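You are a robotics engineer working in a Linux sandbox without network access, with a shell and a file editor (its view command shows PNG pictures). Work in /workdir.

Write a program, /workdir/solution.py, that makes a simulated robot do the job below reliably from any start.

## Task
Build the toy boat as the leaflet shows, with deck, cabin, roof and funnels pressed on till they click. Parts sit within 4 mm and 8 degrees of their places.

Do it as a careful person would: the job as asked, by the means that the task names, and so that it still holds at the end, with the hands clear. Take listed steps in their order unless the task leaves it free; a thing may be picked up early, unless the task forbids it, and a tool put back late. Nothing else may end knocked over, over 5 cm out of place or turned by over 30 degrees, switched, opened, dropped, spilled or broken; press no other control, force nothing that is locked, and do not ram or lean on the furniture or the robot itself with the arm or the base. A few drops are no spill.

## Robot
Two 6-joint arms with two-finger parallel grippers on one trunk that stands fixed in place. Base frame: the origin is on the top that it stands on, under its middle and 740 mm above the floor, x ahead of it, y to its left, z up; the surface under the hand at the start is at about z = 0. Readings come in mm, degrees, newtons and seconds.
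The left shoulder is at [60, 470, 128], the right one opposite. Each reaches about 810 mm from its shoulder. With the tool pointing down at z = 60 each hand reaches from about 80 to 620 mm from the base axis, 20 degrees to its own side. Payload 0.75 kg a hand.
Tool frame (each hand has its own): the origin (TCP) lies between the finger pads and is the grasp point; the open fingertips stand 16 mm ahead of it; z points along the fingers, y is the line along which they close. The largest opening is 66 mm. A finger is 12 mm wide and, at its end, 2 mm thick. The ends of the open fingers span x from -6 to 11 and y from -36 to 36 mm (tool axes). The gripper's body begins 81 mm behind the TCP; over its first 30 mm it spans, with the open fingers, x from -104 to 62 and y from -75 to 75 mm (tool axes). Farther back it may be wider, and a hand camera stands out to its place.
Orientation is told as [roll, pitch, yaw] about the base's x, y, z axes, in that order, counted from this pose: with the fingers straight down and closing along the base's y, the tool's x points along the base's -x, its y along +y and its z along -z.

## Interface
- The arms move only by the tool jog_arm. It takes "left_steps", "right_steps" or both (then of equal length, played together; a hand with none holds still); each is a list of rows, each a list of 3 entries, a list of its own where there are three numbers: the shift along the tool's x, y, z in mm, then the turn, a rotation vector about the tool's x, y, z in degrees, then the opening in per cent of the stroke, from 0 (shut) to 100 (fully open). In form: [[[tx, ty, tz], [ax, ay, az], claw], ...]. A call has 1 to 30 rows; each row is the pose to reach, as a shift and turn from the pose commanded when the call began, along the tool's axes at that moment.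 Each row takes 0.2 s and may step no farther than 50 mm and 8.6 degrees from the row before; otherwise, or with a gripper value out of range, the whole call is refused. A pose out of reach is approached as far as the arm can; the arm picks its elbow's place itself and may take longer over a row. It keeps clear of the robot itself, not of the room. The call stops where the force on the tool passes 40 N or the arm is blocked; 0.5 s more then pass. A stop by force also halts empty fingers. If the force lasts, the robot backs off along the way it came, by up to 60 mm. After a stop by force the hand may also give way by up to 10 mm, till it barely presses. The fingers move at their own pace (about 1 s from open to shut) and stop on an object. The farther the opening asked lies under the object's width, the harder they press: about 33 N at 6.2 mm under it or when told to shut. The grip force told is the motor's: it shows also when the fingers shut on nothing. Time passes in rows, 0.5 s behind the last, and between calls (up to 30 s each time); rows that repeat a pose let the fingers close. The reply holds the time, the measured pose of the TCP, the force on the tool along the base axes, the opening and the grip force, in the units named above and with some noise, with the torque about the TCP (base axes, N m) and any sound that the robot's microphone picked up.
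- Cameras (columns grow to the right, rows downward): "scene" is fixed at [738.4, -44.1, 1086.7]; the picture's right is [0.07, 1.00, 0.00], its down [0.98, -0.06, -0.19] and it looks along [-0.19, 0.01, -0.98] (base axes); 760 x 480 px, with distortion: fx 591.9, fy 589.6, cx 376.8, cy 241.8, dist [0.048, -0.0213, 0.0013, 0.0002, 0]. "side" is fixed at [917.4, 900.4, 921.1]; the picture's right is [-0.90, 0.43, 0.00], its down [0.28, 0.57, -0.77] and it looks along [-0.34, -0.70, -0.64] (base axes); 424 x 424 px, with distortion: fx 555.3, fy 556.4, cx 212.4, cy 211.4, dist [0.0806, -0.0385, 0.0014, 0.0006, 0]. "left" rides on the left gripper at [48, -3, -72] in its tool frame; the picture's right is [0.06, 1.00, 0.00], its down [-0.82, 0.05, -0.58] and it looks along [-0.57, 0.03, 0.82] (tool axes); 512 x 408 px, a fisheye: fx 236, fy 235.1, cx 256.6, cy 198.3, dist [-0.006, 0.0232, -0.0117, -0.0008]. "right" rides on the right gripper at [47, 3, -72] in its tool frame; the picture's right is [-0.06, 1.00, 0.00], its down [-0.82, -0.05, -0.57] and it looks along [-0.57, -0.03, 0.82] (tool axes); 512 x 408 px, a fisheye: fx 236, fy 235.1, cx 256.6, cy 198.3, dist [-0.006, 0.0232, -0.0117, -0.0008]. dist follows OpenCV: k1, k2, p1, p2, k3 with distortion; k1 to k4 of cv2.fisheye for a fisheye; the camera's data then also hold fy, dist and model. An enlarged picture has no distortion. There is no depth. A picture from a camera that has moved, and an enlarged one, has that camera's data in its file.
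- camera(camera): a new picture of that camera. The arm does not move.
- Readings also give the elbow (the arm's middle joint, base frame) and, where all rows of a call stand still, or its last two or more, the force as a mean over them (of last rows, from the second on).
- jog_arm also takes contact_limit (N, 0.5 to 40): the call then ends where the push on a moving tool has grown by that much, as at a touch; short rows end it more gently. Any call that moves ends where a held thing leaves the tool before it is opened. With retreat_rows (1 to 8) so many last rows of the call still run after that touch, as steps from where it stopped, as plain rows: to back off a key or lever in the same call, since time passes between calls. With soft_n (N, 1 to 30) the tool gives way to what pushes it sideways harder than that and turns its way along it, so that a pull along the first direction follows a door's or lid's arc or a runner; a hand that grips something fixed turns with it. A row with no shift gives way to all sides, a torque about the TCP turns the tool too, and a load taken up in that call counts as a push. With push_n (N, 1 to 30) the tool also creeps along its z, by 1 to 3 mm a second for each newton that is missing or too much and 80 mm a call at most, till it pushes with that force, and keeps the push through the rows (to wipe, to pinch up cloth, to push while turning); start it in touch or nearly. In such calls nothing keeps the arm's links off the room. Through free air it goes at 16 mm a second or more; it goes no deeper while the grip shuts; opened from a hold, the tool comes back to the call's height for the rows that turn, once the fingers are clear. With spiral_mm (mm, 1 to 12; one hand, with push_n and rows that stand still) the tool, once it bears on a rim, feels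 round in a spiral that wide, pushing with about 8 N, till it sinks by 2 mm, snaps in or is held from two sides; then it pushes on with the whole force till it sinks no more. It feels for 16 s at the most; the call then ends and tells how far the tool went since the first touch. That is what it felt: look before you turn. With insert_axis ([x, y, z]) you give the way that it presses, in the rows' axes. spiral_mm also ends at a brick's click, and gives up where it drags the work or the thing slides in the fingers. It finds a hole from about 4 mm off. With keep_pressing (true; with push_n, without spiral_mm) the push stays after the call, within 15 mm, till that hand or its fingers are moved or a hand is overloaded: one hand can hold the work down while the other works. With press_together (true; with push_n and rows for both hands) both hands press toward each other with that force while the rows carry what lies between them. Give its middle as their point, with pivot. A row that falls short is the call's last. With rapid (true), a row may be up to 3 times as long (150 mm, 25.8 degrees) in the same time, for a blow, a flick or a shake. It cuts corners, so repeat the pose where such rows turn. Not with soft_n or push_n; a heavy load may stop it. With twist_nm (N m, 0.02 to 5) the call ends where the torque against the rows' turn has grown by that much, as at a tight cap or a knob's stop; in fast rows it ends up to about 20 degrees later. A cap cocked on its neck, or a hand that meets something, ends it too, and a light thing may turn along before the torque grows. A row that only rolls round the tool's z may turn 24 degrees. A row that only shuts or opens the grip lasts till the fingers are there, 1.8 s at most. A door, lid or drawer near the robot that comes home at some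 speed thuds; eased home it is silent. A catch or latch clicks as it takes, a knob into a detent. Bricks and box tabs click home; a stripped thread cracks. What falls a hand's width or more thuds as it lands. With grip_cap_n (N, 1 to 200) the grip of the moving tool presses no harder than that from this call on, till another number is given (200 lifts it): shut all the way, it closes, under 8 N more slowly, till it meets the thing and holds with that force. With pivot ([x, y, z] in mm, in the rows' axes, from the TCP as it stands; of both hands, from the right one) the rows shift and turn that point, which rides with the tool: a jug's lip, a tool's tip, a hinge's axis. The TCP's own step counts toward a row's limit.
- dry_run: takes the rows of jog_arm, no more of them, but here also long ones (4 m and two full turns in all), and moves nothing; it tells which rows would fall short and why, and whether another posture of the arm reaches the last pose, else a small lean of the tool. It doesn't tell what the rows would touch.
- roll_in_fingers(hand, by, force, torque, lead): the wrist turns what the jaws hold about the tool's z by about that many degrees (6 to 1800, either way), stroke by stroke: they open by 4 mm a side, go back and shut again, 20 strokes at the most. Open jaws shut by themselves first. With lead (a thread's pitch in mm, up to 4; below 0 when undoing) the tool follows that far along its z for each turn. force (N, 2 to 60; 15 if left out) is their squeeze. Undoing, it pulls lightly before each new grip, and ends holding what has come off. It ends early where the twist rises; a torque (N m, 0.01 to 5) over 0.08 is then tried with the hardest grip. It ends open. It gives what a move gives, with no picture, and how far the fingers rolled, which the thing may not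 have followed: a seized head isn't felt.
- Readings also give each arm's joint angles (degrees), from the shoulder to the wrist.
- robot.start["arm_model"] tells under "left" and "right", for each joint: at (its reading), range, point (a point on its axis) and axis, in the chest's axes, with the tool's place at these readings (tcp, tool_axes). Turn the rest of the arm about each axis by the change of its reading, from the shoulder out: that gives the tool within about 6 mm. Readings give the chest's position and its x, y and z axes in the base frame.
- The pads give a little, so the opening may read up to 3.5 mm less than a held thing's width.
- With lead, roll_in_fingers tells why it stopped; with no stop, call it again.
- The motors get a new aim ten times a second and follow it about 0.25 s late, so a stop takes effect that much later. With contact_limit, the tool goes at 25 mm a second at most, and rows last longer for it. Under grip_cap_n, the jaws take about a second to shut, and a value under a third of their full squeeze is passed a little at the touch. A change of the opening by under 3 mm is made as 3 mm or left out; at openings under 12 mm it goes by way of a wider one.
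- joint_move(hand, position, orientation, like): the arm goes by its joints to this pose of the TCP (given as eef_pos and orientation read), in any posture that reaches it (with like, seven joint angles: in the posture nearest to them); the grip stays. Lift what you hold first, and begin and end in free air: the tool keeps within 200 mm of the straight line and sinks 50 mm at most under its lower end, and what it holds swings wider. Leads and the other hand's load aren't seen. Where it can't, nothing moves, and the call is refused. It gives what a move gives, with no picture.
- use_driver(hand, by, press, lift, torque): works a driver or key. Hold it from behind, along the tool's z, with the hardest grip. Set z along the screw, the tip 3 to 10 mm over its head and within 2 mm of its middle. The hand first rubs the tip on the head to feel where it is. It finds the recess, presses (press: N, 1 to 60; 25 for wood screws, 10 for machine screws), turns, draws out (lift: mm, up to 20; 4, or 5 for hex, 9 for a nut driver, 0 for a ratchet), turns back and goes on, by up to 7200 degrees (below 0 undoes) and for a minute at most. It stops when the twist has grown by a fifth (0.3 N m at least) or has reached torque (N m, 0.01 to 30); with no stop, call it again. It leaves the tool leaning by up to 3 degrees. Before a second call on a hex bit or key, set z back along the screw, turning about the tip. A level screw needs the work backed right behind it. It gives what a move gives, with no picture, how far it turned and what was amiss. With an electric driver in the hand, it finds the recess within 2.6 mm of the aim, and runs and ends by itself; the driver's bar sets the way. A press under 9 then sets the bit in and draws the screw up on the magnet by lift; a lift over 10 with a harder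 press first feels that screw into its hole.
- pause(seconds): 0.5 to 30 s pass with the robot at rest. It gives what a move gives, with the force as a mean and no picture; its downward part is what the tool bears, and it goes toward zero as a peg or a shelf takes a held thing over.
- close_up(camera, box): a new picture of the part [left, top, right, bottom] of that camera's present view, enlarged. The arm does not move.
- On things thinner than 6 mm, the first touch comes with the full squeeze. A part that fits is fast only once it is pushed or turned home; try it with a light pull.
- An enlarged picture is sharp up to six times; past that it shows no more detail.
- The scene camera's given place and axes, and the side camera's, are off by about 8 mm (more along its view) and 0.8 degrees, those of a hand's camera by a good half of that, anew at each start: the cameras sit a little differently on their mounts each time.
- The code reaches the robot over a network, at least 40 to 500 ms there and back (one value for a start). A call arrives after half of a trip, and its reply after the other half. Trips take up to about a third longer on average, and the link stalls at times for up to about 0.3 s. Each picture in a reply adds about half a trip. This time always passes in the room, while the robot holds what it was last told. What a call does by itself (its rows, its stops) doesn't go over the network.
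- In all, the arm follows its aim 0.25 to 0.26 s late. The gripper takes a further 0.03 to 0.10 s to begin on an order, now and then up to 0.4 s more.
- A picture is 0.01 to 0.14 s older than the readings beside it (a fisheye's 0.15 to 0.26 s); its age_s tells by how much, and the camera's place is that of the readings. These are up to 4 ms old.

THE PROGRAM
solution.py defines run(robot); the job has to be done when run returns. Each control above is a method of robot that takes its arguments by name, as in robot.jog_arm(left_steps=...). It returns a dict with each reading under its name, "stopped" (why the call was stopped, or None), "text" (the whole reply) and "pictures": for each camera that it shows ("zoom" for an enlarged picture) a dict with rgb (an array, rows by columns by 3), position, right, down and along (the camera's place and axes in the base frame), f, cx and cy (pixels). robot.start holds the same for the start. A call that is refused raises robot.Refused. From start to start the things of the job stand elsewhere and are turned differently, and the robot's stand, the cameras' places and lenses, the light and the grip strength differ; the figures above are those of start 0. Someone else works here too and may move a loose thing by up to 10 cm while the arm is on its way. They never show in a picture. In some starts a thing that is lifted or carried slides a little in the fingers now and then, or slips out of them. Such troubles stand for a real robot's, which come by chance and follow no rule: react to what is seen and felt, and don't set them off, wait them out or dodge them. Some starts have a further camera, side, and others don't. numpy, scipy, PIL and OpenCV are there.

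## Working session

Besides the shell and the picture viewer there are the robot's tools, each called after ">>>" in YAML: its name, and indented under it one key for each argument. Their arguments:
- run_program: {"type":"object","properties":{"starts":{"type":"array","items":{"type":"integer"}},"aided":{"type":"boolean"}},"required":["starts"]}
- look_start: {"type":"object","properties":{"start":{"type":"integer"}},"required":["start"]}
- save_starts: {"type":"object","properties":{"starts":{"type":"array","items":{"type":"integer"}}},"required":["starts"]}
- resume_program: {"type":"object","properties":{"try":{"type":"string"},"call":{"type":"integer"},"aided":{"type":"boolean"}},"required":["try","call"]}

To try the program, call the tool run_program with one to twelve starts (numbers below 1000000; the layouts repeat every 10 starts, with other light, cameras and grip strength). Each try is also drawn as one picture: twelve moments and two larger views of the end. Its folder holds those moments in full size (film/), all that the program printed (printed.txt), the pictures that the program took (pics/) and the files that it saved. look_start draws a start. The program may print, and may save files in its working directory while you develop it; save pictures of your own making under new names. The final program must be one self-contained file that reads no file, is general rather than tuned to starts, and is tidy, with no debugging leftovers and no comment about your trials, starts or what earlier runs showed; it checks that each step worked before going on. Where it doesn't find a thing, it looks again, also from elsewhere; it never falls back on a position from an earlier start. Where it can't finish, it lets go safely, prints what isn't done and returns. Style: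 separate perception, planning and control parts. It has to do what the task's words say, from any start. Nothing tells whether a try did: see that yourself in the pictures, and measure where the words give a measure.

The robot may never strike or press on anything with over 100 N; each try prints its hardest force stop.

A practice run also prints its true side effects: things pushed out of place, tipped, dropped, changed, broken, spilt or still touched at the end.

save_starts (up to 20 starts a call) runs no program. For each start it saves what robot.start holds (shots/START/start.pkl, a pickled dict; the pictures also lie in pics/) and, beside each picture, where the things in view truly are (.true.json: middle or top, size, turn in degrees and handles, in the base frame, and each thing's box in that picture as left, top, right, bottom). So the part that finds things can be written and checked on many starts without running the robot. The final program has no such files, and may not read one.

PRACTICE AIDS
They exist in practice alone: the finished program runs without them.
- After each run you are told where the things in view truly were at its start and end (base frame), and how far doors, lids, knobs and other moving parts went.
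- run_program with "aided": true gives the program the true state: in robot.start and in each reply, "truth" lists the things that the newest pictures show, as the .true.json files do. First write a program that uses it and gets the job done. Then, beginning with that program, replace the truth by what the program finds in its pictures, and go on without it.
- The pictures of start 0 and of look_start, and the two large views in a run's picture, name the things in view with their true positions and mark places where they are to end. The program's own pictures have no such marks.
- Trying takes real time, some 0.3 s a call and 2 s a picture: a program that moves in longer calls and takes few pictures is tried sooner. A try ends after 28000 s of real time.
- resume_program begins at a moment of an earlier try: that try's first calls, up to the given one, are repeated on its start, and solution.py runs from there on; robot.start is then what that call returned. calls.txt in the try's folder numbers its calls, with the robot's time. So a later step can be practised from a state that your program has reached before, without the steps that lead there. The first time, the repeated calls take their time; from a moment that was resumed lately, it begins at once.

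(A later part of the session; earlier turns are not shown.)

```bash
cd /workdir && ls -la src dev && wc -l src/* && cat src/10_geometry.py src/20_shape.py
```

```text
dev:
total 184
drwxr-xr-x  3 agent agent 4096 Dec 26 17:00 .
drwxr-xr-x 10 agent agent 4096 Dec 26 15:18 ..
drwxr-xr-x  2 agent agent 4096 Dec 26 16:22 __pycache__
-rw-r--r--  1 agent agent  915 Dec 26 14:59 an1.py
-rw-r--r--  1 agent agent 1122 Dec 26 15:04 an2.py
-rw-r--r--  1 agent agent 1489 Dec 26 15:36 an3.py
-rw-r--r--  1 agent agent 1652 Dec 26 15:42 an4.py
-rw-r--r--  1 agent agent 1094 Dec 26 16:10 an8.py
-rw-r--r--  1 agent agent  952 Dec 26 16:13 an9.py
-rw-r--r--  1 agent agent 1241 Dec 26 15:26 armerr.py
-rw-r--r--  1 agent agent 1614 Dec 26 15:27 armerr2.py
-rw-r--r--  1 agent agent 1019 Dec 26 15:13 col1.py
-rw-r--r--  1 agent agent  969 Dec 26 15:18 core.py
-rw-r--r--  1 agent agent  975 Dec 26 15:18 draw.py
-rw-r--r--  1 agent agent 1312 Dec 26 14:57 e1.py
-rw-r--r--  1 agent agent  430 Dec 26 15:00 e2.py
-rw-r--r--  1 agent agent 2047 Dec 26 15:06 e3.py
-rw-r--r--  1 agent agent 1563 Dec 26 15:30 e4.py
-rw-r--r--  1 agent agent 1634 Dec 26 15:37 e5.py
-rw-r--r--  1 agent agent 1286 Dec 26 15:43 e6.py
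-rw-r--r--  1 agent agent 1158 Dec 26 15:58 e7.py
-rw-r--r--  1 agent agent 1380 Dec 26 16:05 e8.py
-rw-r--r--  1 agent agent 1211 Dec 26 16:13 e9.py
-rw-r--r--  1 agent agent 3863 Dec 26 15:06 exp_base.py
-rw-r--r--  1 agent agent  405 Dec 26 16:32 f1.py
-rw-r--r--  1 agent agent  921 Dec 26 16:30 f2.py
-rw-r--r--  1 agent agent 1680 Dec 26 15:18 fit1.py
-rw-r--r--  1 agent agent 4241 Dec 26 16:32 harness.py
-rw-r--r--  1 agent agent 1316 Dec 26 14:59 kin.py
-rw-r--r--  1 agent agent 1184 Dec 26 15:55 leaf.py
-rw-r--r--  1 agent agent  217 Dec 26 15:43 mk.py
-rw-r--r--  1 agent agent  646 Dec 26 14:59 mont.py
-rw-r--r--  1 agent agent 1351 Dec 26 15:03 plot.py
-rw-r--r--  1 agent agent 2021 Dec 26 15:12 rect.py
-rw-r--r--  1 agent agent  979 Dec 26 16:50 s1.py
-rw-r--r--  1 agent agent  191 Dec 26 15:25 shrink.py
-rw-r--r--  1 agent agent  841 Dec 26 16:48 t_berth2.py
-rw-r--r--  1 agent agent 1244 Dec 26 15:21 t_fing.py
-rw-r--r--  1 agent agent 2322 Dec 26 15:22 t_part.py
-rw-r--r--  1 agent agent 1831 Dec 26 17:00 t_plan.py
-rw-r--r--  1 agent agent  951 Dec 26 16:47 t_relay.py
-rw-r--r--  1 agent agent 1834 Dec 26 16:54 t_scan.py
-rw-r--r--  1 agent agent 1269 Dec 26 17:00 t_survey.py
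-rw-r--r--  1 agent agent 3438 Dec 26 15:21 tune.py
-rw-r--r--  1 agent agent  479 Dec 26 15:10 v1.py

src:
total 116
drwxr-xr-x  2 agent agent  4096 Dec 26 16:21 .
drwxr-xr-x 10 agent agent  4096 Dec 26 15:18 ..
-rw-r--r--  1 agent agent  2549 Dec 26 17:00 10_geometry.py
-rw-r--r--  1 agent agent 13349 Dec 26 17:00 20_shape.py
-rw-r--r--  1 agent agent  7693 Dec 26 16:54 30_models.tpl
-rw-r--r--  1 agent agent 16076 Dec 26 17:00 40_fit.py
-rw-r--r--  1 agent agent  6741 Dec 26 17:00 50_world.py
-rw-r--r--  1 agent agent  5318 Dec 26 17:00 52_kit.py
-rw-r--r--  1 agent agent  8784 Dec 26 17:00 55_eyes.py
-rw-r--r--  1 agent agent  9611 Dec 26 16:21 60_plan.py
-rw-r--r--  1 agent agent  8671 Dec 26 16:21 70_arm.py
-rw-r--r--  1 agent agent  6615 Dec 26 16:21 80_build.py
-rw-r--r--  1 agent agent  2059 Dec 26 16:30 params.json
   94 src/10_geometry.py
  233 src/20_shape.py
  137 src/30_models.tpl
  298 src/40_fit.py
  151 src/50_world.py
  104 src/52_kit.py
  160 src/55_eyes.py
  197 src/60_plan.py
  167 src/70_arm.py
  162 src/80_build.py
  132 src/params.json
 1835 total
"""Build the toy boat of the leaflet with two arms and their hand cameras.

Lengths are in mm.  A pose is a 4 x 4 matrix; a twist is a small motion (shift, turn in
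radians) along a pose's own axes.
"""
import cv2
import numpy as np
from scipy.optimize import lsq_linear
from scipy.spatial.transform import Rotation

# ======================================================================================
# Geometry
# ======================================================================================

DEG = np.pi / 180
EX, EY, UP = np.eye(3)
FINGERS_DOWN = np.diag([-1.0, 1.0, -1.0])


def unit(v):
    v = np.asarray(v, float)
    return v / np.maximum(np.linalg.norm(v, axis=-1, keepdims=True), 1e-12)


def turn(vector):
    return cv2.Rodrigues(np.asarray(vector, float).reshape(3, 1))[0]


def turn_vector(matrix):
    return Rotation.from_matrix(matrix).as_rotvec()


def pose(rotation=np.eye(3), place=(0, 0, 0)):
    result = np.eye(4)
    result[:3, :3], result[:3, 3] = rotation, place
    return result


def shift(x, y, z):
    return pose(place=(x, y, z))


def upright(place, heading):
    return pose(turn(UP * heading), place)


def heading_of(frame):
    return np.arctan2(frame[1, 0] - frame[0, 1], frame[0, 0] + frame[1, 1])


def lean_of(frame):
    return np.arccos(np.clip(frame[2, 2], -1, 1))


def wrapped(angle, period=2 * np.pi):
    return (angle + period / 2) % period - period / 2


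def inverse(frame):
    return pose(frame[:3, :3].T, -frame[:3, :3].T @ frame[:3, 3])


def carry(frame, points):
    return np.asarray(points, float) @ frame[:3, :3].T + frame[:3, 3]


def twisted(frame, twist):
    return frame @ pose(turn(twist[3:]), twist[:3])


def twist_between(first, second):
    step = inverse(first) @ second
    return np.r_[step[:3, 3], turn_vector(step[:3, :3])]


def twist_map(frame):
    """The matrix that tells a twist of `frame` along the axes of its parent."""
    rotation = frame[:3, :3]
    result = np.zeros((6, 6))
    result[:3, :3] = result[3:, 3:] = rotation
    result[:3, 3:] = np.cross(frame[:3, 3], rotation.T).T
    return result


def spread(shifts, turns_deg):
    """The covariance of a twist from its standard deviations."""
    return np.diag(np.r_[np.ones(3) * shifts, np.ones(3) * turns_deg * DEG] ** 2)



def resting_spread(frame, slide, spin_deg, height=0.7, lean_deg=0.4):
    """The covariance of a pose that rests on a level floor."""
    axes = twist_map(pose(frame[:3, :3].T))
    return axes @ spread((slide, slide, height), (lean_deg, lean_deg, spin_deg)) @ axes.T

# ======================================================================================
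# Perception: shapes and their outlines
# ======================================================================================

class Shape:
    """A rigid thing: sampled curves that may show as edges, and a skin that hides things.

    A curve sample is a ball of some radius on a core line, with the normals of the two faces
    that meet there.  That covers sharp edges, rounded edges, cylinders and cones alike.
    """

    def __init__(self, step=1.0):
        self.step = step
        self.curves = np.zeros((0, 18))
        self.skin = np.zeros((0, 3, 3))
        self.skin_paint = np.zeros(0, int)
        self.points = None

    def add(self, other, frame=np.eye(4)):
        curves = other.curves.copy()
        curves[:, :3] = carry(frame, curves[:, :3])
        for k in (3, 6, 9):
            curves[:, k:k + 3] = curves[:, k:k + 3] @ frame[:3, :3].T
        self.curves = np.vstack([self.curves, curves])
        self.skin = np.concatenate([self.skin, carry(frame, other.skin)])
        self.skin_paint = np.r_[self.skin_paint, other.skin_paint]
        return self

    def curve(self, core, along, first, second, step, paint, radius=0.0, slope=0.0, kind="ridge",
              crease=1.0):
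        """kind: a "ridge" can be a silhouette, a "seam" never is, a "tube" always is."""
        rows = np.zeros((len(core), 18))
        rows[:, :3], rows[:, 3:6], rows[:, 6:9], rows[:, 9:12] = core, along, first, second
        cosine = (rows[:, 6:9] * rows[:, 9:12]).sum(1)
        width = {"ridge": np.sqrt(np.clip((1 + cosine) / 2, 0, 1)), "seam": 2, "tube": -2}[kind]
        for k, value in enumerate((radius, slope, width, crease * (kind != "tube"), step, paint)):
            rows[:, 12 + k] = value
        self.curves = np.vstack([self.curves, rows])

    def fractions(self, length, least=1):
        count = max(least, int(length / self.step + 0.37))
        return (np.arange(count)[:, None] + 0.5) / count, length / count

    def line(self, start, end, first, second, paint, **style):
        start, end = np.asarray(start, float), np.asarray(end, float)
        share, step = self.fractions(np.linalg.norm(end - start))
        self.curve(start + share * (end - start), unit(end - start), first, second, step, paint, **style)

    def cover(self, rings, paint, capped=True):
        """Skin between rings that run anticlockwise and rise on the outside."""
        rings = np.asarray(rings, float)
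        if capped:
            rings = np.concatenate([np.broadcast_to(rings[0].mean(0), rings[:1].shape), rings,
                                    np.broadcast_to(rings[-1].mean(0), rings[:1].shape)])
        following = np.roll(rings, -1, axis=1)
        skin = np.concatenate([np.stack([rings[:-1], following[:-1], following[1:]], 2),
                               np.stack([rings[:-1], following[1:], rings[1:]], 2)]).reshape(-1, 3, 3)
        skin = skin[np.linalg.norm(np.cross(skin[:, 1] - skin[:, 0], skin[:, 2] - skin[:, 0]), axis=1) > 1e-3]
        self.skin = np.concatenate([self.skin, skin])
        self.skin_paint = np.r_[self.skin_paint, np.full(len(skin), paint)]

    def loft(self, rings, paint, levels=None, uprights=True):
        """A flat-faced body through polygons; `levels` names those whose edges are drawn."""
        rings = np.asarray(rings, float)
        following = np.roll(rings, -1, axis=1)
        sides = unit(np.cross(following[:-1] - rings[1:], following[1:] - rings[:-1]))
        lids = np.broadcast_to(UP, rings[:1].shape)
        faces = np.concatenate([-lids, sides, lids])

        def edge(start, end, first, second):
            bend = np.cross(first, second) @ unit(end - start)
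            if abs(bend) > 0.05:
                self.line(start, end, first, second, paint, kind="ridge" if bend > 0 else "seam",
                          crease=float(first @ second < 0.75))

        for level in range(len(rings)):
            for k in range(rings.shape[1]):
                if levels is None or level in levels:
                    edge(rings[level, k], following[level, k], faces[level + 1, k], faces[level, k])
                if uprights and level + 1 < len(rings) and rings[level + 1, k, 2] > rings[level, k, 2]:
                    edge(rings[level, k], rings[level + 1, k], sides[level, k - 1], sides[level, k])
        self.cover(rings, paint)
        return self

    def block(self, low, high, radius, paint, foot=True, crease=0.5):
        """A box with rounded edges; without `foot` it grows out of a face under it."""
        low, high = np.array(low, float) + radius, np.array(high, float) - radius
        if not foot:
            low[2] -= radius
        for axis in range(3):
            others = [(axis + 1) % 3, (axis + 2) % 3]
            for signs in ((1, 1), (1, -1), (-1, 1), (-1, -1)):
                start, normals = low.copy(), np.eye(3)[others] * np.array(signs)[:, None]
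                start[others] = np.where(np.array(signs) > 0, high[others], low[others])
                end = start.copy()
                end[axis] = high[axis]
                if foot or normals[:, 2].min() >= 0:
                    self.line(start, end, *normals, paint, radius=radius, crease=crease)
        corners = np.array([[high[0], low[1]], high[:2], [low[0], high[1]], low[:2]]).repeat(2, axis=0)
        outward = np.array([[0, -1], [1, 0], [1, 0], [0, 1], [0, 1], [-1, 0], [-1, 0], [0, -1]])
        self.cover([np.c_[corners + outward * grow, np.full(8, z)] for grow, z in
                    ((0, low[2] - radius * foot), (radius, low[2]), (radius, high[2]), (0, high[2] + radius))], paint)
        return self

    def lathe(self, profile, paint, centre=(0, 0), crease=1.0, sides=12, capped=True):
        """A turned body from (radius, height, rounding) points, rising on the outside.

        A rounding of None draws no edge at that point.  `paint` may be a list, one entry a point.
        """
        points = np.array([p[:2] for p in profile], float)
        paints = np.broadcast_to(paint, len(points))
        ways = np.vstack([[1, 0], unit(np.diff(points, axis=0)), [-1, 0]])
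        normals = np.c_[ways[:, 1], -ways[:, 0]]
        middle = np.r_[centre, 0.0]
        rims = []
        for k, (point, rounding) in enumerate(zip(points, (p[2] for p in profile))):
            first, second = normals[k], normals[k + 1]
            convex = first[0] * second[1] - first[1] * second[0] > 1e-6
            radius = (rounding or 0) * convex
            core = point - radius * (first + second) / max(1 + first @ second, 1e-6)
            rims.append([core + radius * n for n in (first, unit(first + second), second)][:3 if radius else 1])
            if rounding is None:
                continue
            share, step = self.fractions(2 * np.pi * point[0], 12)
            out = np.c_[np.cos(2 * np.pi * share), np.sin(2 * np.pi * share), 0 * share]
            self.curve(middle + out * core[0] + UP * core[1], np.cross(UP, out), out * first[0] + UP * first[1],
                       out * second[0] + UP * second[1], step, paints[k], radius=radius,
                       kind="ridge" if convex else "seam",
                       crease=crease * (radius < 1.6) * (1.0 if first @ second < 0.9 or not convex else 0.0))
        for k in range(len(points) - 1):
            start, end, normal = rims[k][-1], rims[k + 1][0], normals[k + 1]
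            if normal[0] > 0.7 and end[1] - start[1] > 0.5 and (profile[k][2], profile[k + 1][2]) != (None, None):
                share, step = self.fractions(end[1] - start[1])
                wall = start + share * (end - start)
                radius = wall[:, 0] / normal[0]
                self.curve(middle + UP * (wall[:, 1] - radius * normal[1])[:, None], UP, EX, EX, step, paints[k],
                           radius=radius, slope=normal[1], kind="tube")
        angles = np.arange(sides) * 2 * np.pi / sides
        count = len(self.skin)
        self.cover([middle + np.c_[r * np.cos(angles), r * np.sin(angles), np.full(sides, z)]
                    for rim in rims for r, z in rim], paints[0], capped)
        nearest = np.searchsorted(np.maximum.accumulate(points[:, 1]), self.skin[count:, :, 2].mean(1), "right") - 1
        self.skin_paint[count:] = paints[np.clip(nearest, 0, len(points) - 1)]
        return self

    def drop(self, where):
        """Leave out the curve samples whose core points `where` picks."""
        self.curves = self.curves[~where(self.curves[:, :3])]
        return self

    def cloud(self):
        """Points every few mm along the skin's edges."""
        if self.points is None:
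            first, second = self.skin.reshape(-1, 3), np.roll(self.skin, 1, axis=1).reshape(-1, 3)
            counts = (np.linalg.norm(second - first, axis=1) / 2.5).astype(int) + 1
            points = np.vstack([np.linspace(a, b, n, endpoint=False) for a, b, n in zip(first, second, counts)])
            self.points = points[np.unique(np.round(points / 3), axis=0, return_index=True)[1]]
        return self.points


def first_hits(rays, skin):
    """For rays from the origin: the multiple of each at which it meets the skin, and the face."""
    normals = np.cross(skin[:, 1] - skin[:, 0], skin[:, 2] - skin[:, 0])
    offsets = (normals * skin[:, 0]).sum(1)
    facing = np.flatnonzero(offsets < 0)
    reach, face = np.full(len(rays), np.inf), np.zeros(len(rays), int)
    rays32 = rays.astype(np.float32)
    inside = np.ones((len(rays), len(facing)), bool)
    for k in range(3):
        inside &= rays32 @ np.cross(skin[facing, k], skin[facing, k - 1]).astype(np.float32).T >= 0
    ray, hit = np.nonzero(inside)
    hit = facing[hit]
    multiple = offsets[hit] / np.minimum((rays[ray] * normals[hit]).sum(1), -1e-9)
    order = np.argsort(-multiple)
    reach[ray[order]], face[ray[order]] = multiple[order], hit[order]
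    return reach, face


class Outline:
    """The edges of a shape that a view shows, with the shape at a pose in the camera's frame."""

    def __init__(self, view, shape, frame, screens=None, gap=3.0, clipped=True):
        curves, eye = shape.curves, inverse(frame)[:3, 3]
        sight = curves[:, :3] - eye
        size = curves[:, 16] * view.focal[0] / np.linalg.norm(sight, axis=1)
        kept = np.flatnonzero(np.diff(np.floor(np.r_[0, np.cumsum(size / gap)])) > 0)
        curves, sight, size = curves[kept], sight[kept], np.maximum(size[kept], gap)
        core, along, first, second = (curves[:, k:k + 3] for k in (0, 3, 6, 9))
        radius, slope, width, crease = curves[:, 12:16].T
        ahead = (sight * along).sum(1)
        square = sight - along * ahead[:, None]
        towards, middle = unit(square), unit(first + second)
        across = np.cross(along, towards)
        tip = (-radius - slope * ahead) / np.maximum(np.linalg.norm(square, axis=1), 1e-9)
        side = np.sqrt(np.clip(1 - slope ** 2 - tip ** 2, 0, 1))
        normal = [slope[:, None] * along + tip[:, None] * towards + sign * side[:, None] * across for sign in (1, -1)]
        valid = [(side > 0.05) & ((n * middle).sum(1) >= width) for n in normal]
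        points = [core + radius[:, None] * n for n in normal + [middle]]
        facing = np.maximum((unit(sight) * first).sum(1), (unit(sight) * second).sum(1))
        valid.append((crease > 0) & (facing < -0.08))
        valid, count = np.concatenate(valid), len(curves)
        source = np.tile(np.arange(count), 3)[valid]
        self.source = kept[source]
        self.points, self.normals = np.vstack(points)[valid], np.vstack(normal + [across])[valid]
        self.along, self.paint = along[source], curves[source, 17].astype(int)
        self.rim = (np.arange(3 * count) < 2 * count)[valid]
        seen_length = np.linalg.norm(np.cross(unit(sight), along), axis=1)[source]
        self.weight = seen_length * size[source] / gap * np.where(self.rim, 1, crease[source])
        self.blur = np.where(self.rim, 0, 0.4 * radius[source])
        self.whole = self.weight.sum()
        self.keep((view.shows(carry(frame, self.points)) | (not clipped)) & (seen_length > 0.2))
        skin, paints = carry(frame, shape.skin), shape.skin_paint
        if screens is not None:
            skin, paints = np.concatenate([skin, screens.skin]), np.r_[paints, screens.skin_paint]
        rays = carry(frame, self.points + 0.3 * self.normals * self.rim[:, None])
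        self.keep((1 - first_hits(rays, skin)[0]) * np.linalg.norm(rays, axis=1) < 1.0)
        reach, face = first_hits(carry(frame, self.points + 1.5 * self.normals), skin)
        self.border = self.rim & (np.isinf(reach) | (paints[face] != self.paint))

    def keep(self, chosen):
        for name in ("source", "points", "normals", "along", "paint", "rim", "weight", "blur"):
            setattr(self, name, getattr(self, name)[chosen])

    def in_picture(self, view, frame):
        """Pixels, unit normals and tangents in the picture, and pixels a mm across the edge."""
        pixels, moved, ahead = (view.project(carry(frame, self.points + 0.1 * d))
                                for d in (0, self.normals, self.along))
        tangent = unit(ahead - pixels)
        normal = tangent[:, ::-1] * (1, -1)
        scale = 10 * ((moved - pixels) * normal).sum(1)
        return pixels, normal * np.sign(scale)[:, None], tangent, np.abs(scale)
```

```bash
cd /workdir && cat src/30_models.tpl && cat src/params.json | head -c 3000
```

```text
# ======================================================================================
# Perception: the parts of the kit and the fingers
# ======================================================================================

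BLUE, YELLOW, RED, ORANGE, GREEN, BLACK, WHITE, GREY, NAVY, PLAIN = range(10)


def boat_ring(half, z):
    half = np.array(half, float)
    ring = np.vstack([half * (1, -1), half[::-1]])
    return np.c_[ring, np.full(len(ring), z)]


def hull_shape():
    outer = [(-105, <h_y0=17.5>), (<h_x1=-97>, <h_y1=30>), (<h_x2=-80>, <h_y2=35>), (<h_x3=25>, <h_y2>), (<h_x4=55>, <h_y4=31>), (<h_x5=80>, <h_y5=21>), (<h_x6=97>, <h_y6=9.5>), (105, <h_y7=2>)]
    inner = [(<i_x0=-101>, <i_y0=16>), (<i_x1=-94>, <i_y1=26.5>), (<i_x2=-79.5>, <i_y2=31>), (<i_x3=25>, <i_y2>), (<i_x4=54>, <i_y4=27>), (<i_x5=78>, <i_y5=17.5>), (<i_x6=94>, <i_y6=6.5>), (<i_x7=99>, <i_y7=1>)]
    keel = np.array(outer) * (<k_sx=0.95>, <k_sy=0.82>)
    floor = np.array(inner) * (<f_sx=0.95>, <f_sy=0.78>)
    shape = Shape(1.5).loft([boat_ring(keel, 0), boat_ring(outer, <k_z=14>), boat_ring(outer, 40), boat_ring(inner, 40),
                             boat_ring(inner, <k_z>), boat_ring(floor, FLOOR_Z)], BLUE, levels=(0, 1, 2, 3))
    shape.drop(lambda p: (np.abs(p[:, 0] - NOTCH_X) < 4.5) & (p[:, 2] > 30))
    for side in (1, -1):
        for way in (1, -1):
            x = NOTCH_X + way * <n_w=4>
            shape.line((x, side * <i_y2>, 40), (x, side * <h_y2>, 40), UP, -way * EX, BLUE)
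            for y, out in ((<i_y2>, -side), (<h_y2>, side)):
                shape.line((x, side * y, <n_z=26>), (x, side * y, 40), out * EY, -way * EX, BLUE)
    for middle in POCKETS_X:
        for way in (1, -1):
            near, far, arm = (middle + way * d for d in (<b_in=15.7>, <b_out=18.2>, <b_arm=9>))
            for y0, y1, x0 in ((-<b_yo=11.2>, <b_yo>, near), (<b_yi=8.7>, <b_yo>, arm), (-<b_yo>, -<b_yi>, arm)):
                shape.block((min(x0, far), y0, FLOOR_Z), (max(x0, far), y1, <b_z=10>), 0, BLUE, foot=False)
    return shape


def deck_shape():
    edge = [(-<d_l=105>, <d_y0=17.5>), (<d_x1=-97>, <d_y1=30>), (<d_x2=-80>, <d_y2=35>), (<d_x3=25>, <d_y2>), (<d_x4=55>, <d_y4=31>), (<d_x5=80>, <d_y5=21>), (<d_x6=97>, <d_y6=9.5>), (<d_l>, <d_y7=2>)]
    top = np.array(edge) * (<d_sx=0.993>, <d_sy=0.98>)
    shape = Shape(1.5).loft([boat_ring(edge, <d_z0=4>), boat_ring(edge, <d_z1=7>), boat_ring(top, DECK_TOP)], YELLOW)
    shape.curves[:, 15] = 0
    shape.step = 1.0
    shape.block((CABIN_X - <d_bx=28>, -<d_by=15>, DECK_TOP), (CABIN_X + <d_bx>, <d_by>, <d_bz=20>), <d_br=1>, YELLOW, foot=False)
    shape.lathe([(<p_r=4.7>, DECK_TOP, None), (<p_r>, <p_z=32>, 0), (<p_r2=3.5>, <p_top=35>, 0)], YELLOW, (POST_X, 0))
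    shape.lathe([(<c_ro=12.2>, DECK_TOP, None), (<c_ro>, <c_z=16>, 0.4), (<c_ri=9.8>, <c_z>, 0.4), (<c_ri>, DECK_TOP, None)],
                YELLOW, (CUP_X, 0))
    shape.lathe([(<s_ro=7>, DECK_TOP, None), (<s_ro>, <s_z=24>, 0.4), (<s_ri=4.5>, <s_z>, 0.4), (<s_ri>, DECK_TOP, None)],
                YELLOW, (SOCKET_X, 0))
    return shape


def axle_shape():
    half = Shape().lathe([(<a_r=6>, 0, None), (<a_r>, <a_l=28>, 0.5), (<a_rod=3.3>, <a_l>, None), (<a_rod>, <w_0=38>, 0)], YELLOW)
    for low, high in ((<w_0>, <w_1=40>), (<w_2=51.5>, <w_3=53.5>)):
        half.lathe([(<w_ri=19.5>, low + 0.3, None), (<w_ri>, low, 0), (<w_ro=26>, low, 0), (<w_ro>, high, 0), (<w_ri>, high, 0),
                    (<w_ri>, high - 0.3, None)], RED, sides=16)
    half.lathe([(22, <w_1>, None), (22, <w_2>, None)], RED)
    return Shape().add(half, pose(turn(EY * np.pi / 2))).add(half, pose(turn(-EY * np.pi / 2)))


def ballast_shape():
    """Its glossy sides mirror what is round it, so only the top counts as grey."""
    shape = Shape().block((-<g_x=15>, -<g_y=8>, 0), (<g_x>, <g_y>, 21), <g_r=0.8>, PLAIN, crease=0.5)
    shape.drop(lambda p: p[:, 2] > 19.9)
    return shape.block((-<g_tx=14.8>, -<g_ty=7.8>, <g_z0=20.4>), (<g_tx>, <g_ty>, <g_z=22>), 0.7, GREY, crease=0)


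def cabin_shape():
    shape = Shape().block((-<e_x=33>, -<e_y=20>, 0), (<e_x>, <e_y>, CABIN_TOP), <e_r=2.5>, WHITE, crease=0.3)
    shape.block((-<r_x=17>, -<r_y=10>, CABIN_TOP), (<r_x>, <r_y>, <r_z=39>), <r_r=1>, WHITE, foot=False)
    porthole = Shape().lathe([(<o_r=5.3>, 0, None), (<o_r>, <o_h=0.5>, 0), (<o_ri=3.8>, <o_h>, 0), (<o_ri>, 0.1, None)], PLAIN, sides=6)
    for side in (1, -1):
        for x in (-<o_x=20>, 0, <o_x>):
            shape.add(porthole, pose(turn(-side * EX * np.pi / 2), (x, side * <e_y>, <o_z=20>)))
    return shape


def roof_shape():
    shape = Shape().block((-<t_x=38>, -<t_y=25>, 0), (<t_x>, <t_y>, ROOF_TOP), <t_r=2.5>, RED, crease=0.2)
    for x in (-PEG_X, PEG_X):
        shape.lathe([(<q_r=4.7>, ROOF_TOP, None), (<q_r>, <q_z=19>, 0), (<q_r2=3.5>, <q_top=22>, 0)], RED, (x, 0))
    return shape


def funnel_shape():
    return Shape().lathe([(<u_r=10.2>, 0, 0.5), (<u_r>, <u_b0=20>, 0), (<u_r>, <u_b1=26.5>, 0), (<u_r>, <u_top=36>, 0.8),
                          (<u_ri=7.7>, <u_top>, 0.4), (<u_ri>, 30, None)], [PLAIN, YELLOW, BLACK, BLACK, BLACK, BLACK])


def buoy_shape(paint):
    return Shape().lathe([(<l_ri=6>, 5, None), (<l_ri>, 0, <l_fi=4.5>), (<l_ro=16>, 0, <l_fo=4.8>), (<l_ro>, <l_z=10>, <l_fo>), (<l_ri>, <l_z>, <l_fi>),
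                          (<l_ri>, 5, None)], paint, capped=False)


def captain_shape():
    shape = Shape().lathe([(<m_r=9>, 0, 1), (<m_r>, <m_z=20>, 0), (<m_rs=6>, <m_zs=24.5>, 0)], [PLAIN, NAVY, NAVY])
    shape.add(Shape().lathe([(<m_r>, <m_z> - 0.5, 0), (<m_r> - 0.1, <m_z>, None)], NAVY, crease=0))
    shape.lathe([(<m_rh=7.4>, <m_zh=24>, <m_fh=4.5>), (<m_rh>, <m_zc=36.3>, None)], PLAIN)
    return shape.lathe([(<m_rc=8.3>, <m_zc>, 0.6), (<m_rc>, <m_top=41>, 0.6)], WHITE)


def mast_shape():
    shape = Shape().lathe([(<s_r=3.9>, 0, <s_f=1>), (<s_r>, <s_z0=48>, None)], GREEN)
    shape.lathe([(<s_rc=9.5>, <s_z0>, <s_fc=2>), (<s_rc>, <s_z1=63>, <s_fc>), (<s_r2=4>, <s_z1>, None), (<s_r2>, <s_z2=82>, 0)], GREEN)
    return shape.lathe([(<s_rk=6>, <s_z2>, <s_fk=2>), (<s_rk>, <s_top=93>, <s_fk>)], GREEN)


def tray_shape():
    def ring(inset, z):
        x, y, cut = 110 - inset, 135 - inset, 6
        corner = np.array([(x, y - cut), (x - cut, y)])
        return np.c_[np.vstack([corner, corner[::-1] * (-1, 1), -corner, corner[::-1] * (1, -1)]), np.full(8, z)]

    return Shape(3.0).loft([ring(<y_0=3>, 0), ring(0, TRAY_RIM), ring(<y_2=3>, TRAY_RIM), ring(<y_3=5>, TRAY_FLOOR)], PLAIN,
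                           levels=(1, 2, 3), uprights=False)


def finger_shape(opening, margin=0.0):
    """Both fingers in the tool's frame; with a margin, as a screen that hides a little more."""
    sections = ((<F_n2=17.1>, <F_f2=-21.6>, <F_i2=5.3>, <F_o2=16>, -40), (<F_n=4.85>, <F_f=-4.85>, <F_i=0.3>, <F_o=1.8>, 16 + margin))
    if margin:
        sections = ((24, -30, 6, 32, -70), (23, -25, 5, 30, -48)) + sections
    shape = Shape()
    for side in (1, -1):
        rings = [[(x, side * (opening / 2 + y), z) for x, y in ((far - margin, inner - margin / 3), (near + margin, inner - margin / 3),
                                                                (near + margin, outer + margin), (far - margin, outer + margin))][::side]
                 for near, far, inner, outer, z in sections]
        shape.loft(rings, BLACK, levels=(len(sections) - 1,))
    shape.curves[:, 15] = 0
    return shape


TRAY_FLOOR, TRAY_RIM = 4.0, 13.0
FLOOR_Z, NOTCH_X, POCKETS_X = <FLOOR=4>, <NOTCH=-35>, (<POCK0=-68>, <POCK1=30>)
DECK_TOP, POST_X, CABIN_X, CUP_X, SOCKET_X = <DTOP=8>, <POST=-80>, <CABX=-20>, <CUP=42>, <SOCK=76>
CABIN_TOP, ROOF_TOP, PEG_X = <CTOP=34>, <RTOP=10>, <PEG=18.5>

{
"F_n2": 19.0027,
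"F_f2": -22.6627,
"F_i2": 5.7162,
"F_o2": 25.8807,
"F_n": 7.7141,
"F_f": -2.1762,
"F_i": 0.0102,
"F_o": 1.7622,
"h_y0": 18.0,
"h_x1": -97.0,
"h_y1": 30.0,
"h_x2": -80.0,
"h_y2": 35.0,
"h_x3": 25.0,
"h_x4": 55.0,
"h_y4": 31.0,
"h_x5": 80.0,
"h_y5": 21.0,
"h_x6": 98.0,
"h_y6": 9.0,
"h_y7": 2.0,
"POCK0": -68.0,
"b_in": 16.0,
"b_out": 19.0,
"b_yo": 12.0,
"b_yi": 9.0,
"b_z": 12.0,
"i_x0": -100.2103,
"i_y0": 15.8829,
"i_x1": -92.9819,
"i_y1": 26.3885,
"i_x2": -77.2784,
"i_y2": 31.0,
"i_x3": 24.8691,
"i_x4": 53.6082,
"i_y4": 27.3276,
"i_x5": 76.7064,
"i_y5": 18.3887,
"i_x6": 93.1884,
"i_y6": 7.7534,
"i_x7": 99.3179,
"i_y7": 1.6233,
"k_sx": 0.931,
"k_sy": 0.8474,
"f_sx": 0.95,
"f_sy": 0.78,
"k_z": 16.709,
"n_w": 4.0,
"n_z": 26.0,
"b_arm": 9.0,
"FLOOR": 5.0,
"NOTCH": -35.0,
"POCK1": 30.0,
"d_y0": 18.0,
"d_x6": 98.0,
"d_y6": 9.0,
"POST": -80.8218,
"CUP": 41.2701,
"SOCK": 75.3022,
"d_sx": 0.9982,
"d_sy": 0.9799,
"d_z0": 4.9401,
"d_z1": 6.9274,
"d_bx": 27.8156,
"d_by": 14.7543,
"d_bz": 21.1512,
"d_br": 0.3788,
"p_r": 4.8654,
"p_z": 30.7173,
"p_r2": 3.2694,
"c_ro": 11.8884,
"c_z": 16.4237,
"c_ri": 9.387,
"s_ro": 7.0637,
"s_z": 23.5768,
"s_ri": 4.1549,
"CABX": -19.8744,
"a_r": 6.0875,
"a_l": 25.884,
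"a_rod": 2.9319,
"w_0": 37.6571,
"w_1": 39.7797,
"w_2": 51.4851,
"w_ri": 18.7515,
"w_ro": 25.4972,
"e_y": 19.9493,
"e_r": 2.7103,
"r_x": 16.6408,
"r_y": 9.2064,
"r_r": 2.6341,
"o_r": 5.4991,
"o_h": 0.8871,
"o_ri": 3.8748,
"o_x": 19.0294,
"o_z": 21.3277,
"CTOP": 34.2529,
"t_y": 24.9362,
"t_r": 4.1999,
"q_r": 4.8989,
"q_z": 18.1287,
"q_r2": 3.5419,
"RTOP": 10.5353,
"PEG": 19.9909,
"g_tx": 14.6288,
"g_ty": 7.5585,
"l_ri": 6.5649,
"l_fi": 4.1514,
"l_ro": 16.3296,
"l_fo": 4.06,
"s_r": 3.8124,
"s_z0": 48.7621,
"s_rc": 9.3098,
"s_fc": 1.678,
"s_z1": 63.0277,
"s_r2": 3.9811,
"s_z2": 85.1734,
"s_rk": 5.7993,
"s_fk": 0.1902,
"u_r": 10.4379,
"u_b0": 20.2815,
"u_b1": 26.9547,
"u_ri": 7.8085,
"m_r": 8.8101,
"m_z": 19.9659,
"m_rs": 7.2459,
"m_zs": 26.9881,
"m_rh": 7.6614,
"m_zh": 22.9675,
"m_fh": 6.5518,
"m_zc": 36.2277,
"m_rc": 8.2845
}
```

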